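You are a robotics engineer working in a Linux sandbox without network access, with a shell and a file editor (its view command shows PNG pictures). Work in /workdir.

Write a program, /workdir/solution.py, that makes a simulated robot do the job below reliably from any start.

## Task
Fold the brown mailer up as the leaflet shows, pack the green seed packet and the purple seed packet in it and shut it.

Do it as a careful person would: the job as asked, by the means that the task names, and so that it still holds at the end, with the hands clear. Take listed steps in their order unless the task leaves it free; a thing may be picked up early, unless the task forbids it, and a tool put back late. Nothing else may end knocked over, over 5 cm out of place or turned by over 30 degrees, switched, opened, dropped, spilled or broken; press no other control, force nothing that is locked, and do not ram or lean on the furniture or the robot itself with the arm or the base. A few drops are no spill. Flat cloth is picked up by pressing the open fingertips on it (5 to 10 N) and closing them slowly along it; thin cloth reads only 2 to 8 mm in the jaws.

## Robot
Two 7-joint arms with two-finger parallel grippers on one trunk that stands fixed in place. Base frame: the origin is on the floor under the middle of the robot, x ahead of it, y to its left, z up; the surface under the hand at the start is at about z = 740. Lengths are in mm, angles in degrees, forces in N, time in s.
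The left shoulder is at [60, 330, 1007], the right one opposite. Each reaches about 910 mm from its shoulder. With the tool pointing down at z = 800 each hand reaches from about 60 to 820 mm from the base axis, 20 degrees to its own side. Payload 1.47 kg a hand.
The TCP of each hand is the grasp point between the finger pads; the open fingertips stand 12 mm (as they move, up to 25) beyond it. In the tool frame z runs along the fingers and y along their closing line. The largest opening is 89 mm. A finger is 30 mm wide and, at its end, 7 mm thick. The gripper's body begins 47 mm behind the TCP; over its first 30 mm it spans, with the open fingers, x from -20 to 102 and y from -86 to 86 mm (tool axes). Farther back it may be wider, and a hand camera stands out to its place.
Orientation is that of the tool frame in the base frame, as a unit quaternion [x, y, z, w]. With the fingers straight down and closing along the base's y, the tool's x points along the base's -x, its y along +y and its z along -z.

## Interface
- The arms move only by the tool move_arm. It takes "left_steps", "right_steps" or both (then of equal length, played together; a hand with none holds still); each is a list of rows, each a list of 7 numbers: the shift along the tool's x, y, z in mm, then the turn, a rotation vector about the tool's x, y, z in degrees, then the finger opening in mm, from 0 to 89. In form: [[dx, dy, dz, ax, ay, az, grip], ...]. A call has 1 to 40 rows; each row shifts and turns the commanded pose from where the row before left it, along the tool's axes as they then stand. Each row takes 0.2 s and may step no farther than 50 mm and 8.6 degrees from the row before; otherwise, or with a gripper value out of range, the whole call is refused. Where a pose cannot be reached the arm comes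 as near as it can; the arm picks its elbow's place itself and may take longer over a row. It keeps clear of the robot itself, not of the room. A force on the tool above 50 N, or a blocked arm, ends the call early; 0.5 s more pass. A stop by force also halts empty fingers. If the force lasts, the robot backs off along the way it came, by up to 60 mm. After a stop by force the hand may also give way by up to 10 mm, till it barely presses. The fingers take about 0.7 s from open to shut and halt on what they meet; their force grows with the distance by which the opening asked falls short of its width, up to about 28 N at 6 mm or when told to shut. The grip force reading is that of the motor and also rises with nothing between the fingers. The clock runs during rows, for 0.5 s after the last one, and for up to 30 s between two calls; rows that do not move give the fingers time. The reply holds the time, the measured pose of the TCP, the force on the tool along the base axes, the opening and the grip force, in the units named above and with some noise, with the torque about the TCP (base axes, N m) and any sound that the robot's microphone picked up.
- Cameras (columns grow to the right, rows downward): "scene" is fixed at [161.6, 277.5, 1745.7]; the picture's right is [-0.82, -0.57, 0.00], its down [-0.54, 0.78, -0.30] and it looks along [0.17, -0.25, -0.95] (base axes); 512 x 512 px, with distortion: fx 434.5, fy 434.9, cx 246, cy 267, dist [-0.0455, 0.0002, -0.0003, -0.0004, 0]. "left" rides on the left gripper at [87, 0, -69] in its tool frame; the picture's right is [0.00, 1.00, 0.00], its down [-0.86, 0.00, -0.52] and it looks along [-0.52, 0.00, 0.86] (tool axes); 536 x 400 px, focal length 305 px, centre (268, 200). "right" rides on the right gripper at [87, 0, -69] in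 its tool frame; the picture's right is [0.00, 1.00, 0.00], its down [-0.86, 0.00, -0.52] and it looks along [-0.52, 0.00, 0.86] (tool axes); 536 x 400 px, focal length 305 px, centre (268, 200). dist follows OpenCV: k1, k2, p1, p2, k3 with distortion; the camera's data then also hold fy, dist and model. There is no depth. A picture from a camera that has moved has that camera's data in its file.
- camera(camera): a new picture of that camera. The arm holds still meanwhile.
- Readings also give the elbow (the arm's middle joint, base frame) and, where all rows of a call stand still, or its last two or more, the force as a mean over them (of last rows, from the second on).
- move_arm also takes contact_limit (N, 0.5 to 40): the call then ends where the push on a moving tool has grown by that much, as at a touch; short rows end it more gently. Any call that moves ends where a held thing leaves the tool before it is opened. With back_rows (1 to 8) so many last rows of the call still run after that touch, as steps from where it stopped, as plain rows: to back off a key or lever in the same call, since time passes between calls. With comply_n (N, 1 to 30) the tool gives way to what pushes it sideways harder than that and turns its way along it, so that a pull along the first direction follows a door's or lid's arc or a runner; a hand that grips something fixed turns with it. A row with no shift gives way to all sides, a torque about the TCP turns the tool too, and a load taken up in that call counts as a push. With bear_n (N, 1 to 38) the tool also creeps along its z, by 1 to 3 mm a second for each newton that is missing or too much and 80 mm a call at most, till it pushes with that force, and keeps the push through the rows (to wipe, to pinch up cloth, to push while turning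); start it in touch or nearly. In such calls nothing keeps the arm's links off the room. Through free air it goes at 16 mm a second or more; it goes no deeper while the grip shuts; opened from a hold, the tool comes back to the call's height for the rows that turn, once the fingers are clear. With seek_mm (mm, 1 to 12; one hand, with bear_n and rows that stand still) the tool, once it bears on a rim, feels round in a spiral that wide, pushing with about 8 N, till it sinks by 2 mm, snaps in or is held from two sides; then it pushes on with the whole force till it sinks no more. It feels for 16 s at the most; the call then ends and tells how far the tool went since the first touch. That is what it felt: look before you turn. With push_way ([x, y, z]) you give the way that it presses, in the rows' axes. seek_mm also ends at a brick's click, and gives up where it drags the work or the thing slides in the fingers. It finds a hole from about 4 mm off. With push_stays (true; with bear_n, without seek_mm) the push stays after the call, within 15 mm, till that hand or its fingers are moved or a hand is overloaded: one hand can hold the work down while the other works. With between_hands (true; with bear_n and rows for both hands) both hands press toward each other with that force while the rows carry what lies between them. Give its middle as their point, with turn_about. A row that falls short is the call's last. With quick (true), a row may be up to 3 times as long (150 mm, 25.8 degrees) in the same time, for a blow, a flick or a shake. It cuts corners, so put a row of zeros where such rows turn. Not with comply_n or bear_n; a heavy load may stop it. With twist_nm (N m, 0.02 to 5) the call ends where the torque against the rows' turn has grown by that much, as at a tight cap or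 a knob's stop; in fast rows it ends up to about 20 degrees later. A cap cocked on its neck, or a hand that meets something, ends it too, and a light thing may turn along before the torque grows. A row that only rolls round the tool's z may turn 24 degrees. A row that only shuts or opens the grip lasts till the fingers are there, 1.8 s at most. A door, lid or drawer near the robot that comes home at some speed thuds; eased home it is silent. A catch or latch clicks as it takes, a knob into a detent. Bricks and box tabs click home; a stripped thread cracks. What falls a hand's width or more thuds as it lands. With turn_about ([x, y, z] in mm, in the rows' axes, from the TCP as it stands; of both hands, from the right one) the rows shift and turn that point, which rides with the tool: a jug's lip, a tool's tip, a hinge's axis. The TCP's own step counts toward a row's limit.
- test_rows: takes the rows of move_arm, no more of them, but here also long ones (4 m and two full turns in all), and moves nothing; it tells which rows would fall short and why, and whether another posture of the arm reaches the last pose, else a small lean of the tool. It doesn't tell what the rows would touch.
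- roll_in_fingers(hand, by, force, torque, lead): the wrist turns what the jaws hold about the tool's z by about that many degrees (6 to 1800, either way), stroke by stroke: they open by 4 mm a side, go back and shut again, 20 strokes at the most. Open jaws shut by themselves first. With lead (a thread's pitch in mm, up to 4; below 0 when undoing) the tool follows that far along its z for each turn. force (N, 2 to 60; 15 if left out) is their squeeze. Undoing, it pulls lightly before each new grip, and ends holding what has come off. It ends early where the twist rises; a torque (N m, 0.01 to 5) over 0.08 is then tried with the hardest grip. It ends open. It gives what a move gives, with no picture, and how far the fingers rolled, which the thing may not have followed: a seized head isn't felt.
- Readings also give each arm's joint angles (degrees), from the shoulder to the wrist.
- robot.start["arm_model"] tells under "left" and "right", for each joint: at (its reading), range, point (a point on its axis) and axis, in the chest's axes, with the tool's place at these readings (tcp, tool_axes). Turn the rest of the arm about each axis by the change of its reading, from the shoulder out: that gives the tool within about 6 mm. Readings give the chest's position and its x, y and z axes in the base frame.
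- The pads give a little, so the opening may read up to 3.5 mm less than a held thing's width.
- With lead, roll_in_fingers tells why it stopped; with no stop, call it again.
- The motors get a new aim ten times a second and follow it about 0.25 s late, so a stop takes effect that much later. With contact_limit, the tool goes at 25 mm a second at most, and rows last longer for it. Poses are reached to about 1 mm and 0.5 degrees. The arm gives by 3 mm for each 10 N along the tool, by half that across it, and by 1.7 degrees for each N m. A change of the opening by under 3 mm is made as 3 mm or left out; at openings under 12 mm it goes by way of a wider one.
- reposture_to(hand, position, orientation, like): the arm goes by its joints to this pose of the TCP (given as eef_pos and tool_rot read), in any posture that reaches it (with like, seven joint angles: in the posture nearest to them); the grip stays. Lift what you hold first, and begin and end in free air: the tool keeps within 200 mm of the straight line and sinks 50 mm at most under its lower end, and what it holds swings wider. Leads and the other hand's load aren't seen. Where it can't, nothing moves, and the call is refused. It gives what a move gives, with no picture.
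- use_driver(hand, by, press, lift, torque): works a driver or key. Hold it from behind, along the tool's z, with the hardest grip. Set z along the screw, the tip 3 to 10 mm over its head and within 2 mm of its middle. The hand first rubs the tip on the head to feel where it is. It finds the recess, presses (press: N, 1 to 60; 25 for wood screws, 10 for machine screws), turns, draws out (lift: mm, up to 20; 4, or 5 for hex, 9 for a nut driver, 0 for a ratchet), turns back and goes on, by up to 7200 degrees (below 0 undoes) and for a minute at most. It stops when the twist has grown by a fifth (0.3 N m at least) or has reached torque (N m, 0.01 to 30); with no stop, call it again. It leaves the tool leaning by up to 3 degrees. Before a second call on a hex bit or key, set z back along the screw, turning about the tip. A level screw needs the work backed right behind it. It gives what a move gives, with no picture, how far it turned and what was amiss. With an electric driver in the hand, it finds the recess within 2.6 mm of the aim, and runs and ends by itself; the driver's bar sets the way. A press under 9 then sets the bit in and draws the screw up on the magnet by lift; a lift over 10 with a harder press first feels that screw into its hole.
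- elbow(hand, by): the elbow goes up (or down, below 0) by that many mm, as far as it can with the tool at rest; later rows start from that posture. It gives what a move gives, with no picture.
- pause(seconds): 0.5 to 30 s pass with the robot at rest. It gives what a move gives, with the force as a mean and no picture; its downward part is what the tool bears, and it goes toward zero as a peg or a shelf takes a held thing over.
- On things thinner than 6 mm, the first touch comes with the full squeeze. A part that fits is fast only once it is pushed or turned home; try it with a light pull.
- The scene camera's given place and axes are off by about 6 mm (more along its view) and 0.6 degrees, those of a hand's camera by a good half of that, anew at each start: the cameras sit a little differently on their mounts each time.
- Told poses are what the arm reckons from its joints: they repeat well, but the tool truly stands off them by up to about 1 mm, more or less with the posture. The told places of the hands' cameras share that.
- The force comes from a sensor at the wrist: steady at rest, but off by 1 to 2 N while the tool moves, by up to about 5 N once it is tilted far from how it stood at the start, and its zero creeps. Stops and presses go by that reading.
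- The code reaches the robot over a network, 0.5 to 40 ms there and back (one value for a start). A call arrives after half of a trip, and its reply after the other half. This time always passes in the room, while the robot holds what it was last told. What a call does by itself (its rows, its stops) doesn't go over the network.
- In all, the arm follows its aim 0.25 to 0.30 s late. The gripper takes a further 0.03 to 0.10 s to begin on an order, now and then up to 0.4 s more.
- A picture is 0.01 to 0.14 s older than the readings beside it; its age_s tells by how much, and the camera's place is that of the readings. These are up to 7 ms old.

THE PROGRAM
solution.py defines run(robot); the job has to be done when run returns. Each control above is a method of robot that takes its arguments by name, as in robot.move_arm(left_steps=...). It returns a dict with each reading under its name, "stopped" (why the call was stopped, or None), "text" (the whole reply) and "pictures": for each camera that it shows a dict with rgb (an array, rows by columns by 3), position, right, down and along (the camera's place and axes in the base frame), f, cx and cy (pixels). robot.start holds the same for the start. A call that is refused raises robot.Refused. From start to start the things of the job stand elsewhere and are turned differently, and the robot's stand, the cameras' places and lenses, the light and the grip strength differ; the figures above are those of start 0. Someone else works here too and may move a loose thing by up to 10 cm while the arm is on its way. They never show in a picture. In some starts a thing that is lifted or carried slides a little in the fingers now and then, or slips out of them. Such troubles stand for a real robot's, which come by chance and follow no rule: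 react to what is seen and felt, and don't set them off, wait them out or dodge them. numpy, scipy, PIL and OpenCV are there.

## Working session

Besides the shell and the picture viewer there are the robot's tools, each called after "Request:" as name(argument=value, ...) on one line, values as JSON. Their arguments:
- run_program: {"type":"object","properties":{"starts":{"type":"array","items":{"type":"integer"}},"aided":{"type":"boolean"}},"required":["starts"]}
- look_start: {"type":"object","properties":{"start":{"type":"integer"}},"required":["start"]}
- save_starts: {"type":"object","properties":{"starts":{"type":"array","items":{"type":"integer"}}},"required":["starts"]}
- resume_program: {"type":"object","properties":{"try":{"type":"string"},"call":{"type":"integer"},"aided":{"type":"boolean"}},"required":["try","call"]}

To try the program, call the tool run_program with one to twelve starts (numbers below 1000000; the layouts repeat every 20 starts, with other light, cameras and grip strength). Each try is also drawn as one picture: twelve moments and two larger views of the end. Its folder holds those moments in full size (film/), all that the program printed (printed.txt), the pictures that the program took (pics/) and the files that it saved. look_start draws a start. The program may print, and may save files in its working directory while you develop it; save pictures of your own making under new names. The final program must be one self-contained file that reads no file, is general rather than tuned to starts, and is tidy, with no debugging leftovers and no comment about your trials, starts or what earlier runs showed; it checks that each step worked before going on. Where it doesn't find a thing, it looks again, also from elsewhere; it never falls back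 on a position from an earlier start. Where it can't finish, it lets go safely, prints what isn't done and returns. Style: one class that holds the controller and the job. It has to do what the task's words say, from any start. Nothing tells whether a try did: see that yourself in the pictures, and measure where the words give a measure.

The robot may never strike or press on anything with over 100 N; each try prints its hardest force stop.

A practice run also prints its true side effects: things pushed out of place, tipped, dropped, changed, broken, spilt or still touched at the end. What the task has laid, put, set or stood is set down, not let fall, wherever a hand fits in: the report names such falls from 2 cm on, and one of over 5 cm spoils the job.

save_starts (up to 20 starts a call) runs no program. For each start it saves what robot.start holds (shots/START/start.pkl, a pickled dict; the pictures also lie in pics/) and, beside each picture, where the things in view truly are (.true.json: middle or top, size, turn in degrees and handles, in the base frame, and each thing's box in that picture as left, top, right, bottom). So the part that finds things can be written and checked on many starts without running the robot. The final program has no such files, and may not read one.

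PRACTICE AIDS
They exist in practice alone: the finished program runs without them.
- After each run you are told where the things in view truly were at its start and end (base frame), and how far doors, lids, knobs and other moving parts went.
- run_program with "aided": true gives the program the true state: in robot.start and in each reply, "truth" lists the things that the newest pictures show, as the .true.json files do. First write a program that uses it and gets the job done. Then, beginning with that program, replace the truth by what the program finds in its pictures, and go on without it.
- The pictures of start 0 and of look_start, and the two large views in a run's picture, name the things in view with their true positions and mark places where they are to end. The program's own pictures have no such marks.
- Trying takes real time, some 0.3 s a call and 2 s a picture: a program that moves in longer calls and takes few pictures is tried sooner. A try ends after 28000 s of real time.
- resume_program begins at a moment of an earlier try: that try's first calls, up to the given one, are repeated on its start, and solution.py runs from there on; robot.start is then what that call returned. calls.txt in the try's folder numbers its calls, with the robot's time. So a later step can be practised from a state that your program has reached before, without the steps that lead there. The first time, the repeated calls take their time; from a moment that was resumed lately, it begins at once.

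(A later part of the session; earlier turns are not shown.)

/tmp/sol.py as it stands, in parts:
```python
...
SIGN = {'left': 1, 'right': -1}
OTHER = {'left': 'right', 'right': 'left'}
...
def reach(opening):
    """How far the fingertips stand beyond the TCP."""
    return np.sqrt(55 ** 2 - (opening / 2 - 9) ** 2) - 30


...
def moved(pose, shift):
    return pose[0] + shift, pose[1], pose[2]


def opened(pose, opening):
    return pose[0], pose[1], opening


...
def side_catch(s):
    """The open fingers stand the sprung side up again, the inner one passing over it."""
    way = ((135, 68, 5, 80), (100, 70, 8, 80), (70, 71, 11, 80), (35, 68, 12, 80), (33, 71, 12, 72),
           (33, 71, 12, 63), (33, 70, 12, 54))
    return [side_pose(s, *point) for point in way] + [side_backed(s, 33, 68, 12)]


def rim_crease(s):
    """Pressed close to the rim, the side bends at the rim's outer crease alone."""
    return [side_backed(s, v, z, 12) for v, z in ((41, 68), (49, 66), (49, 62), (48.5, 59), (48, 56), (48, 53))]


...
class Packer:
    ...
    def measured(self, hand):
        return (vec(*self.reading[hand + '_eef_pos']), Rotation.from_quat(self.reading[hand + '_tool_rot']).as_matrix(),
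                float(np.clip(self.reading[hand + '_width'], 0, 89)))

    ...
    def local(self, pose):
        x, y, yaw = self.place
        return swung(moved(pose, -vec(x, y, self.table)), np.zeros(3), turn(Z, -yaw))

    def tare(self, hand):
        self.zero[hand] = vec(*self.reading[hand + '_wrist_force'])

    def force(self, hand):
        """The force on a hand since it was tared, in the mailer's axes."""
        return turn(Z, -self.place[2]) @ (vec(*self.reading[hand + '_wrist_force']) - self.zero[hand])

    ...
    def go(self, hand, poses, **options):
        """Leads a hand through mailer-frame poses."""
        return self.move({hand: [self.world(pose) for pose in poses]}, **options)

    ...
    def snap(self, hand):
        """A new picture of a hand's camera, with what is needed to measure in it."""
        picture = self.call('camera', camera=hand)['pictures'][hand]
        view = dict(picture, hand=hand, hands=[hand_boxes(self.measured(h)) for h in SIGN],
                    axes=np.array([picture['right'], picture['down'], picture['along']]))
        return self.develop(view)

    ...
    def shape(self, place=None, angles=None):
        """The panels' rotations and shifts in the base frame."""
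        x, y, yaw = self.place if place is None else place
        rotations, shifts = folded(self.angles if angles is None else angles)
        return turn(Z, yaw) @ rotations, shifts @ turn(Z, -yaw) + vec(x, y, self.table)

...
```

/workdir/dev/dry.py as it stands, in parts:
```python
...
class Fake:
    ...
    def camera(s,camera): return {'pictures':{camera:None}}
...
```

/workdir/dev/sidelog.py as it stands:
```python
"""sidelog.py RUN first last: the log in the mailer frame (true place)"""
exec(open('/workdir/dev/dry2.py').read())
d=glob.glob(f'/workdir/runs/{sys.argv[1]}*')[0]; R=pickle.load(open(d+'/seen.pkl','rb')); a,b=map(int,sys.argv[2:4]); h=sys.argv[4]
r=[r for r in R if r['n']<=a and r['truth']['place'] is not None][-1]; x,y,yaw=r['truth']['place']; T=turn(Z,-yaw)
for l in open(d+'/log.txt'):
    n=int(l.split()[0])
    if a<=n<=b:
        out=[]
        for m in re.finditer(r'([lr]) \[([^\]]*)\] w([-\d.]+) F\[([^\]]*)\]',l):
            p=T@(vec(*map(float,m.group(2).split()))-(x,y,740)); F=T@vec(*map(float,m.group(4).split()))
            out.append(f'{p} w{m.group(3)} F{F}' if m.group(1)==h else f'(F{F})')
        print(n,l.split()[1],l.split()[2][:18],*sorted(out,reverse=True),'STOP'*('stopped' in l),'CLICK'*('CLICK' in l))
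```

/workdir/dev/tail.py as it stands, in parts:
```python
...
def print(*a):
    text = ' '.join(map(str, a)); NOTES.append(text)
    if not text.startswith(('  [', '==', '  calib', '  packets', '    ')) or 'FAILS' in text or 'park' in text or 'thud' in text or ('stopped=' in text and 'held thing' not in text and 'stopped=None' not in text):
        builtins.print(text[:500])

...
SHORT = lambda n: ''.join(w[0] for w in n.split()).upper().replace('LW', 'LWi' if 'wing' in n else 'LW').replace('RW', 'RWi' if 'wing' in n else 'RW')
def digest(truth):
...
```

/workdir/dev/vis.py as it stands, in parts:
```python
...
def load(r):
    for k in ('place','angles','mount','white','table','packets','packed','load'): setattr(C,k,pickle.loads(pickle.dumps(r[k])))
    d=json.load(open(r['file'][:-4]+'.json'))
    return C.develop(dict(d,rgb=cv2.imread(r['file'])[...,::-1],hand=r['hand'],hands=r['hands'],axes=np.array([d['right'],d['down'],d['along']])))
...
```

```bash
cd /workdir; python dev/sidelog.py 059_start108 413 441 r; echo; python dev/sidelog.py 059_start108 470 494 r; echo;  python dev/sidelog.py 059_start108 589 622 r; python - <<'E'
import pickle
for r in pickle.load(open('/workdir/runs/059_start108/seen.pkl','rb')):
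    if r['n']>395: print(r['n'], {k:round(v) for k,v in r['truth']['angles'].items() if 'right' in k and 'wing' not in k or k in('front wall','back wall')})
E
```

```text
415 712s travel<roll_side_i [ -15.2 -190.   132.9] w80.0 F[-0.2  0.1  0.1] (F[-1.1  0.5 11.1])  
416 713s roll_side_in<fold_ [ -15.2 -180.    80.3] w80.0 F[ 0.  -0.2  0.6] (F[-1.   0.5 10.7])  
417 719s ease<roll_side_in< [-15.4 -63.9  86.1] w45.9 F[-0.1 -1.1  1.5] (F[-0.9  0.5  9.5])  
418 719s drive_home<roll_si [-15.8 -68.   87.7] w36.9 F[-0.3 -1.   1.6] (F[-1.   1.3  9.3])  
419 721s drive_home<roll_si [-15.9 -70.7  89.9] w29.1 F[-1.2  0.3  4.5] (F[-0.6  0.8  9.5])  
420 721s drive_home<roll_si [-15.7 -69.9  88.6] w29.4 F[-1.  -0.7  7.6] (F[-0.8  0.9  9.9])  
421 722s drive_home<roll_si [-15.8 -70.5  87.8] w30.4 F[-2.3 -4.4 12.4] (F[-0.4  1.1  8.9])  
422 733s drive_home<roll_si [-15.3 -71.   87.1] w30.4 F[-2.1 -4.4 11.8] (F[-0.3  1.5  9. ])  
423 734s ease<roll_side_in< [-14.9 -69.2  83.3] w37.2 F[ -3.5 -10.9  16.1] (F[-0.4  2.6  8.3])  
424 735s ease<roll_side_in< [-13.9 -67.6  79.3] w42.5 F[ -2.9 -13.5  15.8] (F[-0.2  5.3  8. ])  
425 737s ease<roll_side_in< [-13.6 -65.5  77.6] w45.3 F[ -4.6 -16.1  20.9] (F[-0.1  6.2  6.9])  
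426 738s ease<roll_side_in< [-12.8 -66.5  72.8] w47.1 F[ -4.8 -21.3  25.1] (F[0.2 9.8 7. ])  
427 739s ease<roll_side_in< [-11.4 -70.3  61.7] w48.7 F[ -3.5 -23.8  21.6] (F[ 0.1 14.3  6.8])  
428 740s ease<roll_side_in< [-11.5 -70.2  58.1] w52.1 F[ -2.4 -18.1  21.3] (F[ 0.5 14.2  6.4])  
429 740s ease<roll_side_in< [-11.4 -70.7  57.1] w52.1 F[ 0.2 -9.  17.8] (F[ 0.3 13.7  6.5])  
430 741s ease<roll_side_in< [-11.3 -71.   56.6] w52.1 F[ 1.4 -6.6 18. ] (F[ 0.  13.8  6.6])  
431 743s set_grip<drag_tab_ [-11.3 -71.   56.6] w52.1 F[ 0.8 -6.7 18. ] (F[ 0.5 13.2  6.4])  
432 744s drag_tab_down<fold [-11.5 -72.   55.4] w50.5 F[ 1.2 -4.  17.1] (F[-0.1 13.   6.9])  
433 745s drag_tab_down<fold [-11.5 -72.   55.1] w50.8 F[-0.6 -5.5 21.2] (F[ 0.6 12.6  6.5])  
434 746s drag_tab_down<fold [-11.6 -71.7  52.8] w52.1 F[ 0.4 -4.4 20.8] (F[ 0.5 12.6  6.4])  
435 746s drag_tab_down<fold [-11.3 -71.2  49.7] w53.6 F[-0.1 -3.5 20.4] (F[ 0.9 12.1  6.3])  
436 748s drag_tab_down<fold [-11.7 -74.6  50.2] w49.9 F[-1.3 -6.9  3.2] (F[0.1 9.3 7. ])  
437 749s set_grip<drag_tab_ [-11.8 -74.7  50.3] w49.6 F[-2.9 -8.8  5.2] (F[0.2 9.6 6.9])  
438 750s drag_tab_down<fold [-11.4 -72.   92.1] w25.7 F[0.1 0.2 0. ] (F[-0.5  0.7  0.6]) STOP 
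439 751s after_stop [-11.6 -72.   92.1] w25.7 F[-0.2  0.3  0. ] (F[0.7 0.7 5.3])  
440 752s l [-11.7 -71.3 116.3] w25.7 F[-0.3  0.1  0.1] (F[0.4 1.5 5.4])  

472 805s travel<roll_side_i [ -14.9 -190.8  135.2] w79.7 F[-0.2  0.6  0.2] (F[-1.   0.   6.3])  
473 806s roll_side_in<fold_ [ -16.  -179.8   79.2] w79.7 F[-0.3  0.4  0.2] (F[-0.9  0.   6.6])  
474 812s ease<roll_side_in< [-15.  -63.1  86. ] w63.5 F[-0.6 -1.5  2.6] (F[-1.4 -0.   7.3])  
475 813s drive_home<roll_si [-15.3 -68.   85.8] w63.2 F[-0.8  0.6 -2.5] (F[-1.1  0.7  6.7])  
476 814s drive_home<roll_si [-14.9 -71.5  84.9] w63.2 F[-0.9  0.7 -2.7] (F[-1.4  0.9  7.4])  
477 814s drive_home<roll_si [-14.7 -71.3  84. ] w63.2 F[-1.2 -0.9  2.5] (F[-0.7  0.1  7.1])  
478 815s drive_home<roll_si [-14.8 -71.1  83.9] w63.2 F[-2.9 -3.3  9.4] (F[-0.2  0.4  5.7])  
479 830s drive_home<roll_si [-14.4 -71.3  83.7] w63.2 F[-2.5 -3.3  8.4] (F[0.2 1.1 5.4])  
480 831s ease<roll_side_in< [-14.2 -65.9  82.8] w63.2 F[-3.3 -4.7 15.7] (F[0.4 0.9 5.9])  
481 832s ease<roll_side_in< [-14.3 -61.5  81.7] w63.2 F[-3.6 -4.5 17.2] (F[0.4 1.  5.9])  
482 833s ease<roll_side_in< [-14.2 -60.3  73.5] w63.2 F[-1.6 -3.  12. ] (F[0.4 0.6 5.1])  
483 834s ease<roll_side_in< [-14.4 -59.7  65.8] w62.3 F[-2.6 -2.7 10. ] (F[0.4 1.5 5.3])  
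484 835s ease<roll_side_in< [-14.2 -60.4  58.8] w61.1 F[-1.6 -1.1 10.8] (F[0.8 1.7 4.1])  
485 836s ease<roll_side_in< [-14.4 -60.2  57.8] w60.8 F[-3.   1.6 16.7] (F[1.1 1.4 3.6])  
486 837s ease<roll_side_in< [-14.1 -61.   56.6] w60.5 F[-0.4  8.2 13.7] (F[ 1.  -0.4  5.3])  
487 838s ease<roll_side_in< [-14.3 -62.6  55.8] w60.1 F[-1.5 11.1 12.7] (F[ 1.3 -3.4  4.8])  
488 839s set_grip<drag_tab_ [-14.3 -62.7  55.5] w60.1 F[-1.3 11.  12.5] (F[ 2.5 -5.   2.6])  
489 841s drag_tab_down<fold [-14.7 -63.8  52.1] w58.9 F[-1.6 13.3  9. ] (F[ 2.  -8.2  2.9])  
490 842s drag_tab_down<fold [-14.8 -63.6  51.7] w58.3 F[-2.   9.9 13.4] (F[ 1.7 -8.   3.9])  
491 842s drag_tab_down<fold [-14.6 -63.3  48.8] w57.7 F[-2.2  7.4 14.3] (F[ 2.  -7.5  3. ])  
492 843s drag_tab_down<fold [-14.8 -61.5  48.8] w57.7 F[-0.4  3.7 -1.3] (F[ 0.2 -4.   4.3])  
493 844s set_grip<drag_tab_ [-14.8 -61.4  48.8] w57.7 F[-0.5  3.6 -1.3] (F[ 0.3 -3.7  4.3])  
494 846s drag_tab_down<fold [-17.6 -59.9 107.2] w57.4 F[  0.1  12.2 -13.7] (F[ -0.6 -11.3  14.6])  

591 1020s travel<roll_side_i [ -17.9 -189.2  179.4] w80.0 F[-0.5  0.3  0.3] (F[-1.   0.5  9.9])  
592 1021s travel<roll_side_i [ -18.  -189.3  134.3] w80.0 F[-0.5  0.3  0.3] (F[-1.1  0.6  9.3])  
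593 1022s roll_side_in<fold_ [ -17.4 -180.    79.1] w80.0 F[-0.3  0.4  0. ] (F[-1.1  0.4  8.9])  
594 1028s ease<roll_side_in< [-15.6 -64.2  85. ] w45.9 F[-0.1 -0.1  0.6] (F[-1.1  0.5  9.9])  
595 1029s drive_home<roll_si [-15.4 -68.4  87. ] w36.9 F[-0.4  0.1  0.4] (F[-1.   0.7  9.6])  
596 1030s drive_home<roll_si [-15.7 -72.8  86.2] w28.8 F[-0.3  0.2  0.6] (F[-0.6  0.5  9.3])  
597 1031s drive_home<roll_si [-15.3 -72.8  82.1] w28.8 F[-0.1  0.5  0.5] (F[-1.   0.6  9.4])  
598 1032s drive_home<roll_si [-15.1 -72.4  78.7] w28.8 F[-0.5 -0.1  0.3] (F[-0.8  0.5  9.3])  
599 1033s drive_home<roll_si [-15.3 -71.7  76.3] w28.8 F[-0.5  0.3  0.6] (F[-0.9  0.8  9.6])  
600 1034s drive_home<roll_si [-15.6 -71.8  73.5] w28.8 F[-0.1  0.1  0.7] (F[-0.6  0.5  9.5])  
601 1059s drive_home<roll_si [-15.6 -71.9  73.5] w28.8 F[-0.1  0.2  0.4] (F[-0.6  0.8  9.4])  
602 1060s ease<roll_side_in< [-15.7 -68.5  73.3] w34.7 F[-0.5  0.4  0.5] (F[-0.6  0.8  8.8])  
603 1061s ease<roll_side_in< [-15.4 -64.6  71.7] w40.0 F[-0.1  0.1  0.5] (F[-0.7  0.9  9.2])  
604 1062s ease<roll_side_in< [-15.5 -62.   66.1] w40.0 F[-0.7  0.1  0.8] (F[-0.8  1.   9.4])  
605 1063s ease<roll_side_in< [-15.1 -62.   59.2] w40.0 F[-0.   0.2  0.9] (F[-0.6  1.   8.5])  
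606 1064s ease<roll_side_in< [-14.9 -63.6  52.1] w37.2 F[-0.1  0.5  0.9] (F[-0.6  1.1  8.7])  
607 1064s ease<roll_side_in< [-15.4 -67.3  46.7] w31.3 F[-0.5  0.6  1. ] (F[-0.4  0.7  9.3])  
608 1066s ease<roll_side_in< [-16.  -71.2  44.9] w23.2 F[-0.6  0.2  0.7] (F[-0.5  0.6  8.9])  
609 1067s ease<roll_side_in< [-15.7 -73.6  43.7] w17.1 F[-0.1  0.3  0.8] (F[-0.4  0.6  9.2])  
610 1069s set_grip<drag_tab_ [-15.4 -74.5  44. ] w4.0 F[-0.3 -2.4  1.5] (F[-0.6  1.9  9. ])  
611 1070s drag_tab_down<fold [-15.4 -75.1  43.2] w2.8 F[0.3 2.7 2.8] (F[-0.8  1.4  9.6])  
612 1071s drag_tab_down<fold [-15.4 -75.   43.2] w2.8 F[ 0.2 -0.4  7.3] (F[-0.3  1.4  9.3])  
613 1072s drag_tab_down<fold [-15.3 -74.9  43.1] w3.1 F[-0.9 -3.2 13.4] (F[0.3 1.8 9.6])  
614 1072s drag_tab_down<fold [-15.1 -74.7  42.8] w3.1 F[-2.8 -5.  19.1] (F[1.7 2.  9.3])  
615 1073s drag_tab_down<fold [-14.9 -74.6  42.5] w3.1 F[-3.2 -6.3 23.9] (F[2.2 2.1 8.7])  
616 1074s drag_tab_down<fold [-14.8 -74.4  42.2] w3.1 F[-3.3 -6.9 27.8] (F[2.3 2.1 8.3])  
617 1075s drag_tab_down<fold [-14.5 -74.6  39.5] w3.1 F[-2.9 -5.4 29.2] (F[2.7 1.7 8.7])  
618 1075s drag_tab_down<fold [-14.8 -74.7  39.7] w2.8 F[-0.6  0.6  3.5] (F[1.6 2.4 9. ])  
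619 1077s set_grip<drag_tab_ [-14.8 -74.8  39.2] w24.8 F[-0.1  0.2  0.6] (F[-0.4  2.5  9.8])  
620 1078s drag_tab_down<fold [-14.8 -74.9 105.6] w24.8 F[-0.2  0.5 -0.2] (F[-0.4  2.2  9.3])  
622 1087s travel<look<drag_t [ -9.5 -50.1 235. ] w0.0 F[-0.2  0.5  0.1] (F[0.1 1.5 9.6])  
397 {'front wall': 90, 'back wall': 89, 'right front ear': 95, 'right back ear': 93}
400 {'front wall': 90, 'back wall': 89, 'right front ear': 95, 'right back ear': 93}
413 {'front wall': 90, 'back wall': 89, 'right front ear': 95, 'right back ear': 93}
444 {'front wall': 90, 'back wall': 89, 'right front ear': 90, 'right inner wall': 44}
451 {'front wall': 90, 'right inner wall': 44, 'back wall': 89}
454 {'front wall': 90, 'back wall': 89, 'right front ear': 90, 'right inner wall': 44}
467 {'front wall': 90, 'back wall': 89, 'right front ear': 90, 'right inner wall': 44}
470 {'front wall': 90, 'back wall': 89, 'right front ear': 90, 'right inner wall': 44}
503 {'front wall': 88, 'back wall': 90, 'right front ear': 88}
506 {'front wall': 88, 'back wall': 90, 'right front ear': 88, 'right back ear': 83}
519 {'front wall': 90, 'back wall': 90, 'right front ear': 88, 'right back ear': 83}
522 {'front wall': 90, 'back wall': 90, 'right front ear': 88}
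556 {'front wall': 90, 'back wall': 90, 'right front ear': 89, 'right back ear': 88}
563 {'front wall': 90, 'back wall': 90, 'right front ear': 89}
566 {'front wall': 90, 'back wall': 90, 'right front ear': 89, 'right back ear': 88}
574 {'front wall': 90, 'back wall': 90, 'right front ear': 89, 'right back ear': 88}
577 {'front wall': 90, 'back wall': 90, 'right front ear': 89, 'right back ear': 88}
589 {'front wall': 90, 'back wall': 90, 'right front ear': 89, 'right back ear': 88}
625 {'front wall': 90, 'back wall': 90, 'right front ear': 90, 'right back ear': 92}
```

```bash
cd /workdir; python dev/vis.py 059_start105 562 573 581 601 cols=2
```

```text
(no output)
```

View /tmp/m.png

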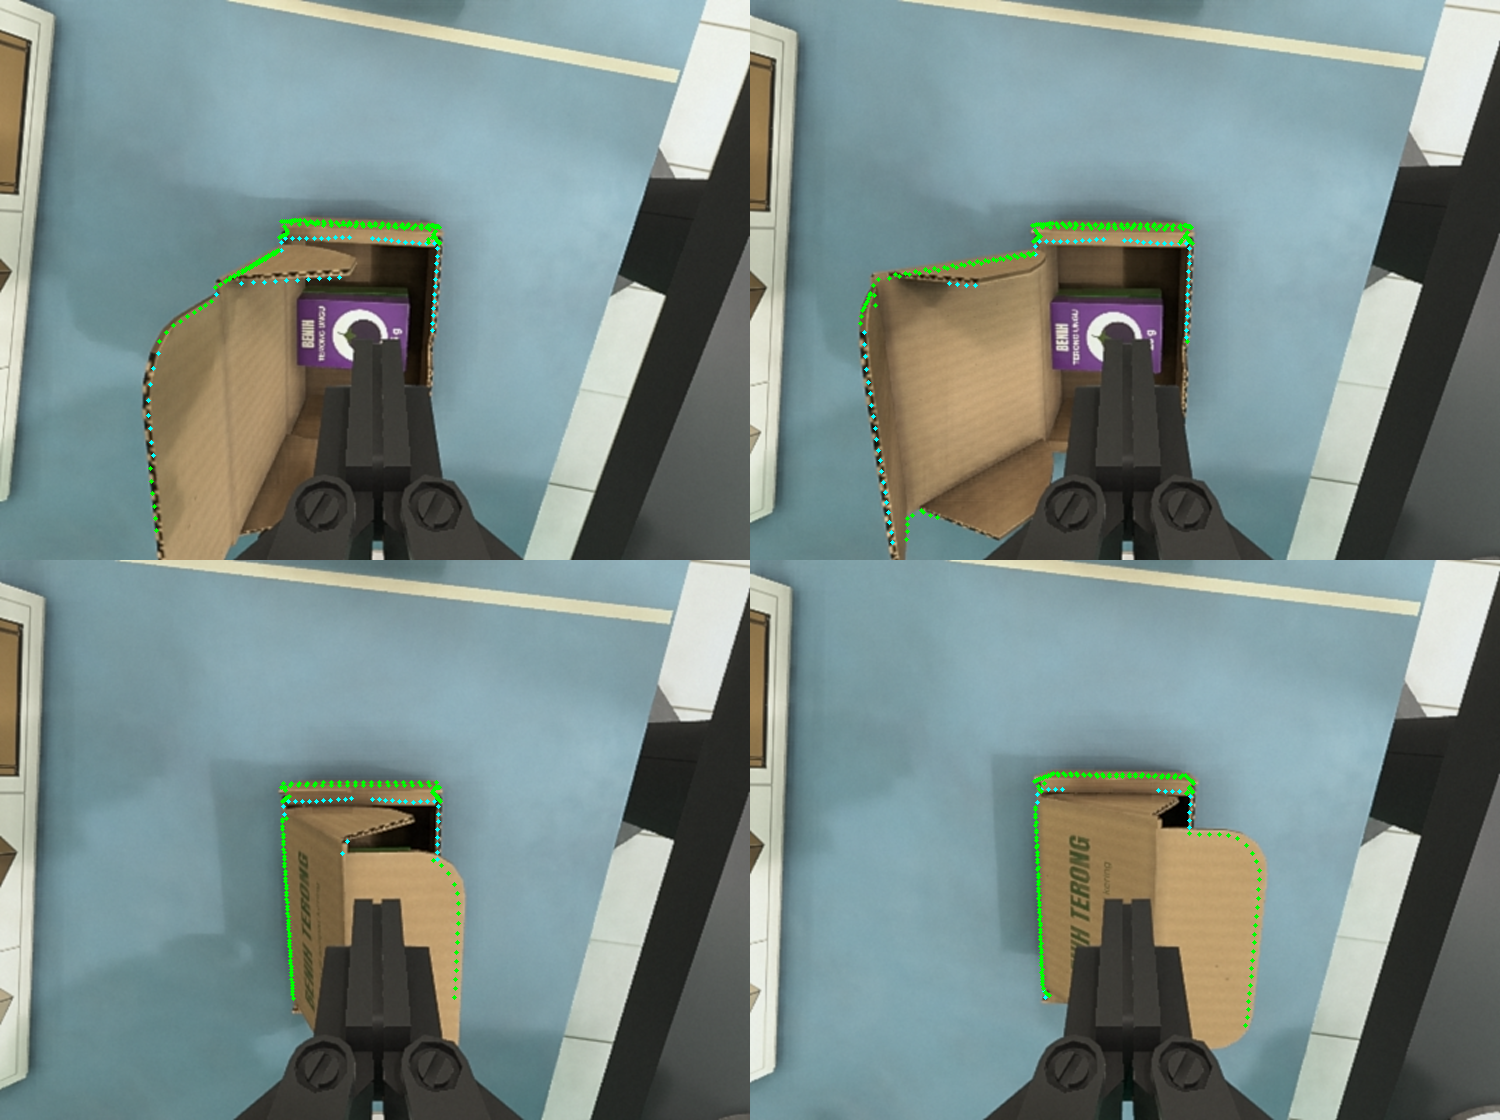

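```bash
cd /workdir; python dev/sidelog.py 059_start108 326 345 l; python - <<'E'
import pickle
for r in pickle.load(open('/workdir/runs/059_start108/seen.pkl','rb')):
    if r['n'] in (324,413,444,470): print(r['n'], r['truth'])
E
cat > dev/x3.py <<'E'
def show(c, hand, tag):
    p = c.local(c.measured(hand)); c.snap(hand); t = digest(c.robot.truth); a = t['angles']
    c.snap(OTHER[hand]); a.update(digest(c.robot.truth)['angles'])
    print(c.robot.n, tag, p[0] + p[1][:, 2] * reach(p[2]), f'w{p[2]:.1f}', c.force(hand), t['place'], t.get('tilt'), {SHORT(n): v for n, v in a.items() if 'wing' not in n and OTHER[hand] not in n})


def exp(c, hand='right'):
    s, holder = SIGN[hand], OTHER[hand]
    c.duty = {hand: None, holder: 'pinch'}; c.aim[holder] = opened(moved(c.aim[holder], -2.5 * Z), 0)
    c.tare(hand)
    for pose in side_catch(s)[1:] + rim_crease(s)[:4]:
        c.go(hand, [pose], step=8)
        show(c, hand, 'catch')
E
python dev/mk3.py 059_start108 416 x3
```

```text
326 563s travel<roll_side_i [-14.5 188.4 135.1] w79.7 F[ 0.4  0.2 -0.2] (F[-1.3 -0.6 10.4])  
327 565s straighten<travel< [-14.6 189.2 134.1] w79.7 F[ 0.1  0.2 -0.2] (F[-1.1 -0.2 10.1])  
328 566s roll_side_in<fold_ [-14.2 178.3  81.1] w79.7 F[0.  0.4 0.5] (F[-1.3 -0.2 10.1])  
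329 572s ease<roll_side_in< [-15.1  62.6  86.5] w46.5 F[-0.3  1.7  0.9] (F[-0.5 -0.5  9.5])  
330 573s drive_home<roll_si [-14.8  66.5  88.5] w38.4 F[0.2 1.4 1.1] (F[-1.  -0.2 10.3])  
331 574s drive_home<roll_si [-14.8  70.6  88.3] w30.1 F[0.7 0.2 1.9] (F[-0.9 -0.5 10.1])  
332 575s drive_home<roll_si [-14.5  70.6  84.5] w29.4 F[ 0.6 -0.1  2. ] (F[-1.1 -0.2 10.1])  
333 576s drive_home<roll_si [-14.5  70.6  81.2] w29.4 F[0.1 0.  1.8] (F[-1.  -0.4 10.1])  
334 576s drive_home<roll_si [-14.9  70.6  78.3] w29.4 F[0.6 0.1 2.1] (F[-0.8 -0.6  9.9])  
335 577s drive_home<roll_si [-14.7  70.3  75.5] w29.4 F[0.5 0.6 3.1] (F[-0.7  0.1 10. ])  
336 588s drive_home<roll_si [-14.8  70.3  75.1] w29.4 F[0.6 0.4 2.6] (F[-0.7 -0.6  9.7])  
337 589s ease<roll_side_in< [-15.1  66.   75.5] w34.7 F[0.1 0.2 1.8] (F[-0.6 -0.4  9.8])  
338 590s ease<roll_side_in< [-14.9  62.5  73.3] w40.0 F[-0.7  0.2  1.4] (F[-0.9  0.1 10.2])  
339 590s ease<roll_side_in< [-14.8  60.3  68.7] w40.0 F[0.  0.6 2.7] (F[-0.2 -0.4  9.3])  
340 591s ease<roll_side_in< [-14.8  59.1  61.7] w40.0 F[ 0.2 -0.6  1.8] (F[-0.7 -0.1  9.7])  
341 593s ease<roll_side_in< [-15.   61.6  53.3] w37.2 F[ 0.3 -1.3  0.7] (F[-0.8 -0.5  9.9])  
342 594s ease<roll_side_in< [-14.9  65.3  47.6] w31.6 F[-0.6 -1.   1.1] (F[-0.7 -0.6  9.9])  
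343 596s ease<roll_side_in< [-15.1  69.3  45.7] w23.6 F[-0.7 -0.1 -0.1] (F[0.3 0.5 1.9]) STOP 
344 596s after_stop [-15.1  69.4  45.7] w23.6 F[-0.7  0.2 -0.9] (F[-1.3 -0.3  9.3])  
345 597s ease [-15.   69.5  45.7] w23.6 F[-1.1 -1.6  1.4] (F[-1.2 -0.4  9.2])  
324 {'angles': {'right front ear': 95.2, 'front wall': 89.6, 'right back ear': 93.1, 'right wall': 0.9, 'flap': 0.1, 'back wall': 86.1, 'right rim': -0.2, 'left front ear': 94.2, 'right wing': 0.8, 'lid': 1.4, 'left back ear': 93.3, 'right inner wall': 0.1}, 'packets': [(424.0, -56.0, 749.0, -20.0, 0), (561.0, -26.0, 749.0, 41.0, 0)], 'place': array([491., 248.,  40.]), 'tilt': 0}
413 {'angles': {'left front ear': 89.4, 'front wall': 89.6, 'left inner wall': 86.4, 'left rim': 93.0, 'left wall': 89.5, 'left back ear': 89.4, 'back wall': 88.8, 'right front ear': 95.1, 'left wing': 1.2, 'lid': 1.0, 'flap': 0.1, 'right back ear': 93.0}, 'packets': [(424.0, -56.0, 749.0, -20.0, 0), (561.0, -26.0, 749.0, 41.0, 0)], 'place': array([433., 222., -10.]), 'tilt': 0}
444 {'angles': {'left front ear': 89.4, 'front wall': 89.7, 'left inner wall': 86.4, 'left rim': 92.9, 'left wall': 89.5, 'left back ear': 89.4, 'back wall': 88.9, 'right front ear': 90.3, 'left wing': 1.1, 'lid': 1.0, 'flap': 0.1, 'right inner wall': 44.2}, 'packets': [(424.0, -56.0, 749.0, -20.0, 0), (561.0, -26.0, 749.0, 41.0, 0)], 'place': array([433., 223., -10.]), 'tilt': 0}
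470 {'angles': {'left front ear': 89.4, 'front wall': 90.1, 'left rim': 92.8, 'left inner wall': 86.5, 'left wall': 89.5, 'left back ear': 89.4, 'back wall': 89.0, 'flap': 0.1, 'left wing': 1.1, 'lid': 0.9, 'right front ear': 90.3, 'right inner wall': 44.1}, 'packets': [(424.0, -56.0, 749.0, -20.0, 0), (561.0, -26.0, 749.0, 41.0, 0)], 'place': array([386., 144., -10.]), 'tilt': 0}
```

Request:
resume_program(try="059_start108", call=416, aided=true)

```text
start 108: the program ran to its end; ended at 727 s after 35 calls; force stops 0; side effects: seed box front is still touched; seed box right inner is still touched; picture: runs/062_start108/film.png
truly, at the start (base frame, mm): brown mailer middle [431.0, 212.0, 741.0], turned -83.0 degrees; seed packet middle [424.0, -56.0, 749.0], turned -110.0 degrees; brown mailer inside top [435.0, 212.0, 743.0], turned -83.0 degrees; seed packet middle [561.0, -26.0, 749.0], turned -49.0 degrees; drive brush middle [486.0, -173.0, 769.0], turned -90.0 degrees; short brush middle [470.0, -241.0, 769.0], turned -90.0 degrees; roller rest middle [470.0, -206.0, 747.0], turned -90.0 degrees; brown mailer right inner wall middle [452.0, 37.0, 741.0], turned to -0.0 degrees (shut 90.0, open 0.0); divider middle [445.0, 511.0, 789.0], turned 0.0 degrees; brown mailer right wall top middle [448.0, 70.0, 741.0], turned to -0.0 degrees (shut 90.0, open 0.0); brown mailer left back ear middle [497.0, 317.0, 741.0], turned to 0.0 degrees (shut 90.0, open 0.0); brown mailer left wall top middle [414.0, 354.0, 741.0], turned to -0.0 degrees (shut 90.0, open 0.0); brown mailer left inner wall middle [410.0, 386.0, 741.0], turned to -0.0 degrees (shut 90.0, open 0.0); brown mailer left outer wall middle [418.0, 320.0, 741.0],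 turned to -0.0 degrees (shut 90.0, open 0.0); brown mailer left lid wing middle [576.0, 319.0, 741.0], turned to 0.0 degrees (shut 90.0, open 0.0); brown mailer right outer wall middle [444.0, 103.0, 741.0], turned to -0.0 degrees (shut 90.0, open 0.0)
truly, at the end (base frame, mm): brown mailer middle [434.0, 222.0, 741.0], turned -100.0 degrees; seed packet middle [424.0, -56.0, 749.0], turned -110.0 degrees; brown mailer right wall top middle [421.0, 149.0, 802.0], turned to 95.4 degrees (shut 90.0, open 0.0); brown mailer right inner wall middle [426.0, 180.0, 795.0], turned to 7.3 degrees (shut 90.0, open 0.0); brown mailer front wall middle [385.0, 231.0, 772.0], turned to 89.4 degrees (shut 90.0, open 0.0); brown mailer right outer wall middle [420.0, 145.0, 772.0], turned to 90.3 degrees (shut 90.0, open 0.0); brown mailer right front ear middle [393.0, 155.0, 771.0], turned to 95.1 degrees (shut 90.0, open 0.0); brown mailer left inner wall middle [446.0, 292.0, 772.0], turned to 86.4 degrees (shut 90.0, open 0.0); brown mailer left wall top middle [447.0, 296.0, 802.0], turned to 92.9 degrees (shut 90.0, open 0.0); brown mailer left outer wall middle [447.0, 299.0, 772.0], turned to 89.5 degrees (shut 90.0, open 0.0); brown mailer right back ear middle [449.0, 145.0, 771.0], turned to 93.3 degrees (shut 90.0, open 0.0); brown mailer right lid wing middle [467.0, 125.0, 850.0], turned to 0.7 degrees (shut 90.0, open 0.0); brown mailer lid middle [483.0, 213.0, 850.0], turned to 1.0 degrees (shut 90.0, open 0.0); brown mailer back wall middle [483.0, 213.0, 772.0], turned to 88.8 degrees (shut 90.0, open 0.0); brown mailer left lid wing middle [498.0, 301.0, 850.0], turned to 1.2 degrees (shut 90.0, open 0.0); divider middle [445.0, 511.0, 789.0], turned 0.0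 degrees
truly, parts that move: brown mailer right inner wall turns from 90 (shut) to 0 (open) degrees: -0 at the start, -0 to 8.8 on the way, 7.3 at the end; brown mailer right wall top turns from 90 (shut) to 0 (open) degrees: -0 at the start, -0.7 to 95.4 on the way, 95.4 at the end; brown mailer left back ear turns from 90 (shut) to 0 (open) degrees: 0 at the start, -21.8 to 159.3 on the way, 89.4 at the end; brown mailer left wall top turns from 90 (shut) to 0 (open) degrees: -0 at the start, -0.1 to 99.5 on the way, 92.9 at the end; brown mailer left inner wall turns from 90 (shut) to 0 (open) degrees: -0 at the start, -0 to 110.9 on the way, 86.4 at the end; brown mailer left outer wall turns from 90 (shut) to 0 (open) degrees: -0 at the start, -0 to 90.6 on the way, 89.5 at the end; brown mailer left lid wing turns from 90 (shut) to 0 (open) degrees: 0 at the start, 0 to 7.1 on the way, 1.2 at the end; brown mailer right outer wall turns from 90 (shut) to 0 (open) degrees: -0 at the start, -0 to 90.5 on the way, 90.3 at the end
== 6 exp call 416 t=0 cpu=1
419 catch [ -16.6 -143.    64.6] w80.0 [ 0.  -0.1 -0.4] [433. 222. -10.] 0 {'FW': 89.5, 'RR': 39.0, 'RIW': 2.1, 'RW': 72.0, 'RFE': 95.1, 'RBE': 93.0}
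422 catch [ -16.8 -112.2   63.2] w80.3 [-0.2 -1.4  0.8] [433. 222. -10.] 0 {'RR': 42.0, 'FW': 89.4, 'RW': 90.5, 'RFE': 95.1, 'RIW': 2.1, 'RBE': 93.0}
425 catch [-17.  -76.7  59.7] w81.2 [-0.3 -1.1  0.8] [434. 222. -10.] 0 {'RR': 66.3, 'RIW': 7.8, 'RW': 90.5, 'RFE': 95.1, 'FW': 89.4, 'RBE': 93.0}
428 catch [-16.9 -72.1  62.9] w72.8 [-0.4 -1.1  0.6] [434. 222. -10.] 0 {'RR': 67.7, 'RIW': 7.6, 'FW': 89.4, 'RW': 90.5, 'RFE': 95.1, 'RBE': 93.0}
431 catch [-16.2 -66.9  64.5] w63.5 [-0.7 -0.8  0.4] [434. 222. -10.] 0 {'RR': 70.6, 'RIW': 8.1, 'FW': 89.4, 'RW': 90.5, 'RFE': 95.1, 'RBE': 93.0}
434 catch [-16.8 -62.9  63.9] w54.2 [-0.7 -0.4  0.7] [433. 222. -10.] 0 {'RR': 74.4, 'RIW': 8.3, 'FW': 89.4, 'RFE': 95.1, 'RW': 90.5, 'RBE': 93.0}
437 catch [-16.8 -58.1  62.5] w45.3 [-0.5 -0.4  0.7] [433. 222. -10.] 0 {'RR': 77.0, 'RIW': 8.8, 'FW': 89.4, 'RFE': 95.1, 'RW': 90.5, 'RBE': 93.0}
440 catch [-16.7 -62.   63.7] w35.3 [-0.1  0.6  1. ] [434. 222. -10.] 0 {'RR': 77.5, 'RIW': 7.7, 'FW': 89.4, 'RFE': 95.1, 'RW': 89.8, 'RBE': 93.3}
443 catch [-16.3 -66.1  62.6] w25.7 [-0.1  0.6  2. ] [434. 222. -10.] 0 {'RR': 79.9, 'RIW': 7.9, 'FW': 89.4, 'RW': 89.9, 'RFE': 95.1, 'RBE': 93.3}
  [444] exp<step<<lambda>: stopped=stopped in row 1 (right hand): the held thing left the tool; the commanded pose is now the measured one  
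448 catch [-16.2 -66.   58.5] w29.4 [-1.5  0.5  1.2] [434. 222. -10.] 0 {'RR': 88.2, 'RIW': 7.3, 'FW': 89.4, 'RW': 90.4, 'RFE': 95.1, 'RBE': 93.3}
451 catch [-16.  -66.4  55. ] w29.4 [-0.4  0.7  1.5] [434. 222. -10.] 0 {'RR': 95.4, 'RIW': 7.3, 'FW': 89.4, 'RW': 90.3, 'RFE': 95.1, 'RBE': 93.3}
GAVE UP
```

```bash
cd /workdir; cat > dev/x3.py <<'E'
def exp(c, hand='right'):
    for cam in ('right', 'left', 'scene'):
        c.robot.camera(camera=cam); t = digest(c.robot.truth)
        print(c.robot.n, t['place'], t.get('tilt'), {SHORT(n): v for n, v in t['angles'].items()})
E
python dev/mk3.py 059_start108 421 x3
```

```text
(no output)
```

Request:
resume_program(try="059_start108", call=421, aided=true)

```text
start 108: the program ran to its end; ended at 722 s after 3 calls; force stops 0; side effects: seed box front is still touched; seed box right side is still touched; seed box right roll is still touched; seed box right inner is still touched; picture: runs/063_start108/film.png
truly, at the start (base frame, mm): brown mailer middle [431.0, 212.0, 741.0], turned -83.0 degrees; seed packet middle [424.0, -56.0, 749.0], turned -110.0 degrees; brown mailer inside top [435.0, 212.0, 743.0], turned -83.0 degrees; seed packet middle [561.0, -26.0, 749.0], turned -49.0 degrees; drive brush middle [486.0, -173.0, 769.0], turned -90.0 degrees; short brush middle [470.0, -241.0, 769.0], turned -90.0 degrees; roller rest middle [470.0, -206.0, 747.0], turned -90.0 degrees; brown mailer right inner wall middle [452.0, 37.0, 741.0], turned to -0.0 degrees (shut 90.0, open 0.0); divider middle [445.0, 511.0, 789.0], turned 0.0 degrees; brown mailer right wall top middle [448.0, 70.0, 741.0], turned to -0.0 degrees (shut 90.0, open 0.0); brown mailer left back ear middle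 [497.0, 317.0, 741.0], turned to 0.0 degrees (shut 90.0, open 0.0); brown mailer left wall top middle [414.0, 354.0, 741.0], turned to -0.0 degrees (shut 90.0, open 0.0); brown mailer left inner wall middle [410.0, 386.0, 741.0], turned to -0.0 degrees (shut 90.0, open 0.0); brown mailer left outer wall middle [418.0, 320.0, 741.0], turned to -0.0 degrees (shut 90.0, open 0.0); brown mailer left lid wing middle [576.0, 319.0, 741.0], turned to 0.0 degrees (shut 90.0, open 0.0); brown mailer right outer wall middle [444.0, 103.0, 741.0], turned to -0.0 degrees (shut 90.0, open 0.0)
truly, at the end (base frame, mm): brown mailer middle [434.0, 222.0, 741.0], turned -100.0 degrees; seed packet middle [561.0, -26.0, 749.0], turned -49.0 degrees; brown mailer right wall top middle [421.0, 149.0, 803.0], turned to 77.5 degrees (shut 90.0, open 0.0); brown mailer right inner wall middle [426.0, 181.0, 806.0], turned to 7.7 degrees (shut 90.0, open 0.0); brown mailer front wall middle [385.0, 231.0, 772.0], turned to 89.4 degrees (shut 90.0, open 0.0); brown mailer left inner wall middle [446.0, 292.0, 772.0], turned to 86.4 degrees (shut 90.0, open 0.0); brown mailer right outer wall middle [420.0, 145.0, 772.0], turned to 90.5 degrees (shut 90.0, open 0.0); brown mailer right front ear middle [393.0, 155.0, 771.0], turned to 95.1 degrees (shut 90.0, open 0.0); brown mailer left wall top middle [447.0, 296.0, 802.0], turned to 92.9 degrees (shut 90.0, open 0.0); brown mailer left outer wall middle [447.0, 299.0, 772.0], turned to 89.5 degrees (shut 90.0, open 0.0); brown mailer right lid wing middle [467.0, 125.0, 850.0], turned to 0.7 degrees (shut 90.0, open 0.0); brown mailer right back ear middle [449.0, 145.0, 771.0], turned to 93.8 degrees (shut 90.0, open 0.0); brown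 mailer lid middle [483.0, 213.0, 850.0], turned to 1.0 degrees (shut 90.0, open 0.0); brown mailer back wall middle [482.0, 213.0, 772.0], turned to 88.8 degrees (shut 90.0, open 0.0); brown mailer left lid wing middle [498.0, 301.0, 850.0], turned to 1.2 degrees (shut 90.0, open 0.0); divider middle [445.0, 511.0, 789.0], turned 0.0 degrees
truly, parts that move: brown mailer right inner wall turns from 90 (shut) to 0 (open) degrees: -0 at the start, -0 to 8.7 on the way, 7.7 at the end; brown mailer right wall top turns from 90 (shut) to 0 (open) degrees: -0 at the start, -0 to 77.5 on the way, 77.5 at the end; brown mailer left back ear turns from 90 (shut) to 0 (open) degrees: 0 at the start, 0 to 0 on the way, 0 at the end; brown mailer left wall top turns from 90 (shut) to 0 (open) degrees: -0 at the start, -0 to 93 on the way, 92.9 at the end; brown mailer left inner wall turns from 90 (shut) to 0 (open) degrees: -0 at the start, -0 to 86.4 on the way, 86.4 at the end; brown mailer left outer wall turns from 90 (shut) to 0 (open) degrees: -0 at the start, -0 to 89.5 on the way, 89.5 at the end; brown mailer left lid wing turns from 90 (shut) to 0 (open) degrees: 0 at the start, 0 to 1.2 on the way, 1.2 at the end; brown mailer right outer wall turns from 90 (shut) to 0 (open) degrees: -0 at the start, -0 to 90.5 on the way, 90.5 at the end
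== 6 exp call 421 t=0 cpu=0
422 [434. 222. -10.] 0 {'RR': 77.5, 'RIW': 7.7, 'FW': 89.4, 'LIW': 86.4, 'RW': 90.5, 'RFE': 95.1, 'LR': 92.9, 'LW': 89.5, 'RWi': 0.7, 'RBE': 93.8, 'L': 1.0, 'BW': 88.8, 'LWi': 1.2}
423 [434. 222. -10.] 0 {'RR': 77.5, 'RIW': 7.7, 'FW': 89.4, 'LIW': 86.4, 'RW': 90.5, 'RFE': 95.1, 'LR': 92.9, 'LW': 89.5, 'RWi': 0.7, 'RBE': 93.8, 'L': 1.0, 'BW': 88.8, 'LWi': 1.2}
424 [434. 222. -10.] 0 {'RR': 77.5, 'RIW': 7.7, 'FW': 89.4, 'LIW': 86.4, 'RW': 90.5, 'RFE': 95.1, 'LR': 92.9, 'LW': 89.5, 'RWi': 0.7, 'RBE': 93.8, 'L': 1.0, 'BW': 88.8, 'LWi': 1.2}
GAVE UP
```

```bash
cd /workdir; ls runs/063_start108/pics; python - <<'E'
import cv2,glob,numpy as np
ims=[cv2.imread(f) for f in sorted(glob.glob('/workdir/runs/063_start108/pics/*.png'))[-3:]]
ims=[cv2.resize(i,(int(i.shape[1]*700/i.shape[0]),700),interpolation=cv2.INTER_CUBIC) for i in ims[:2]]
cv2.imwrite('/tmp/m.png',np.hstack(ims))
E
```

```text
470_right.json
470_right.png
471_left.json
471_left.png
472_scene.json
472_scene.png
```

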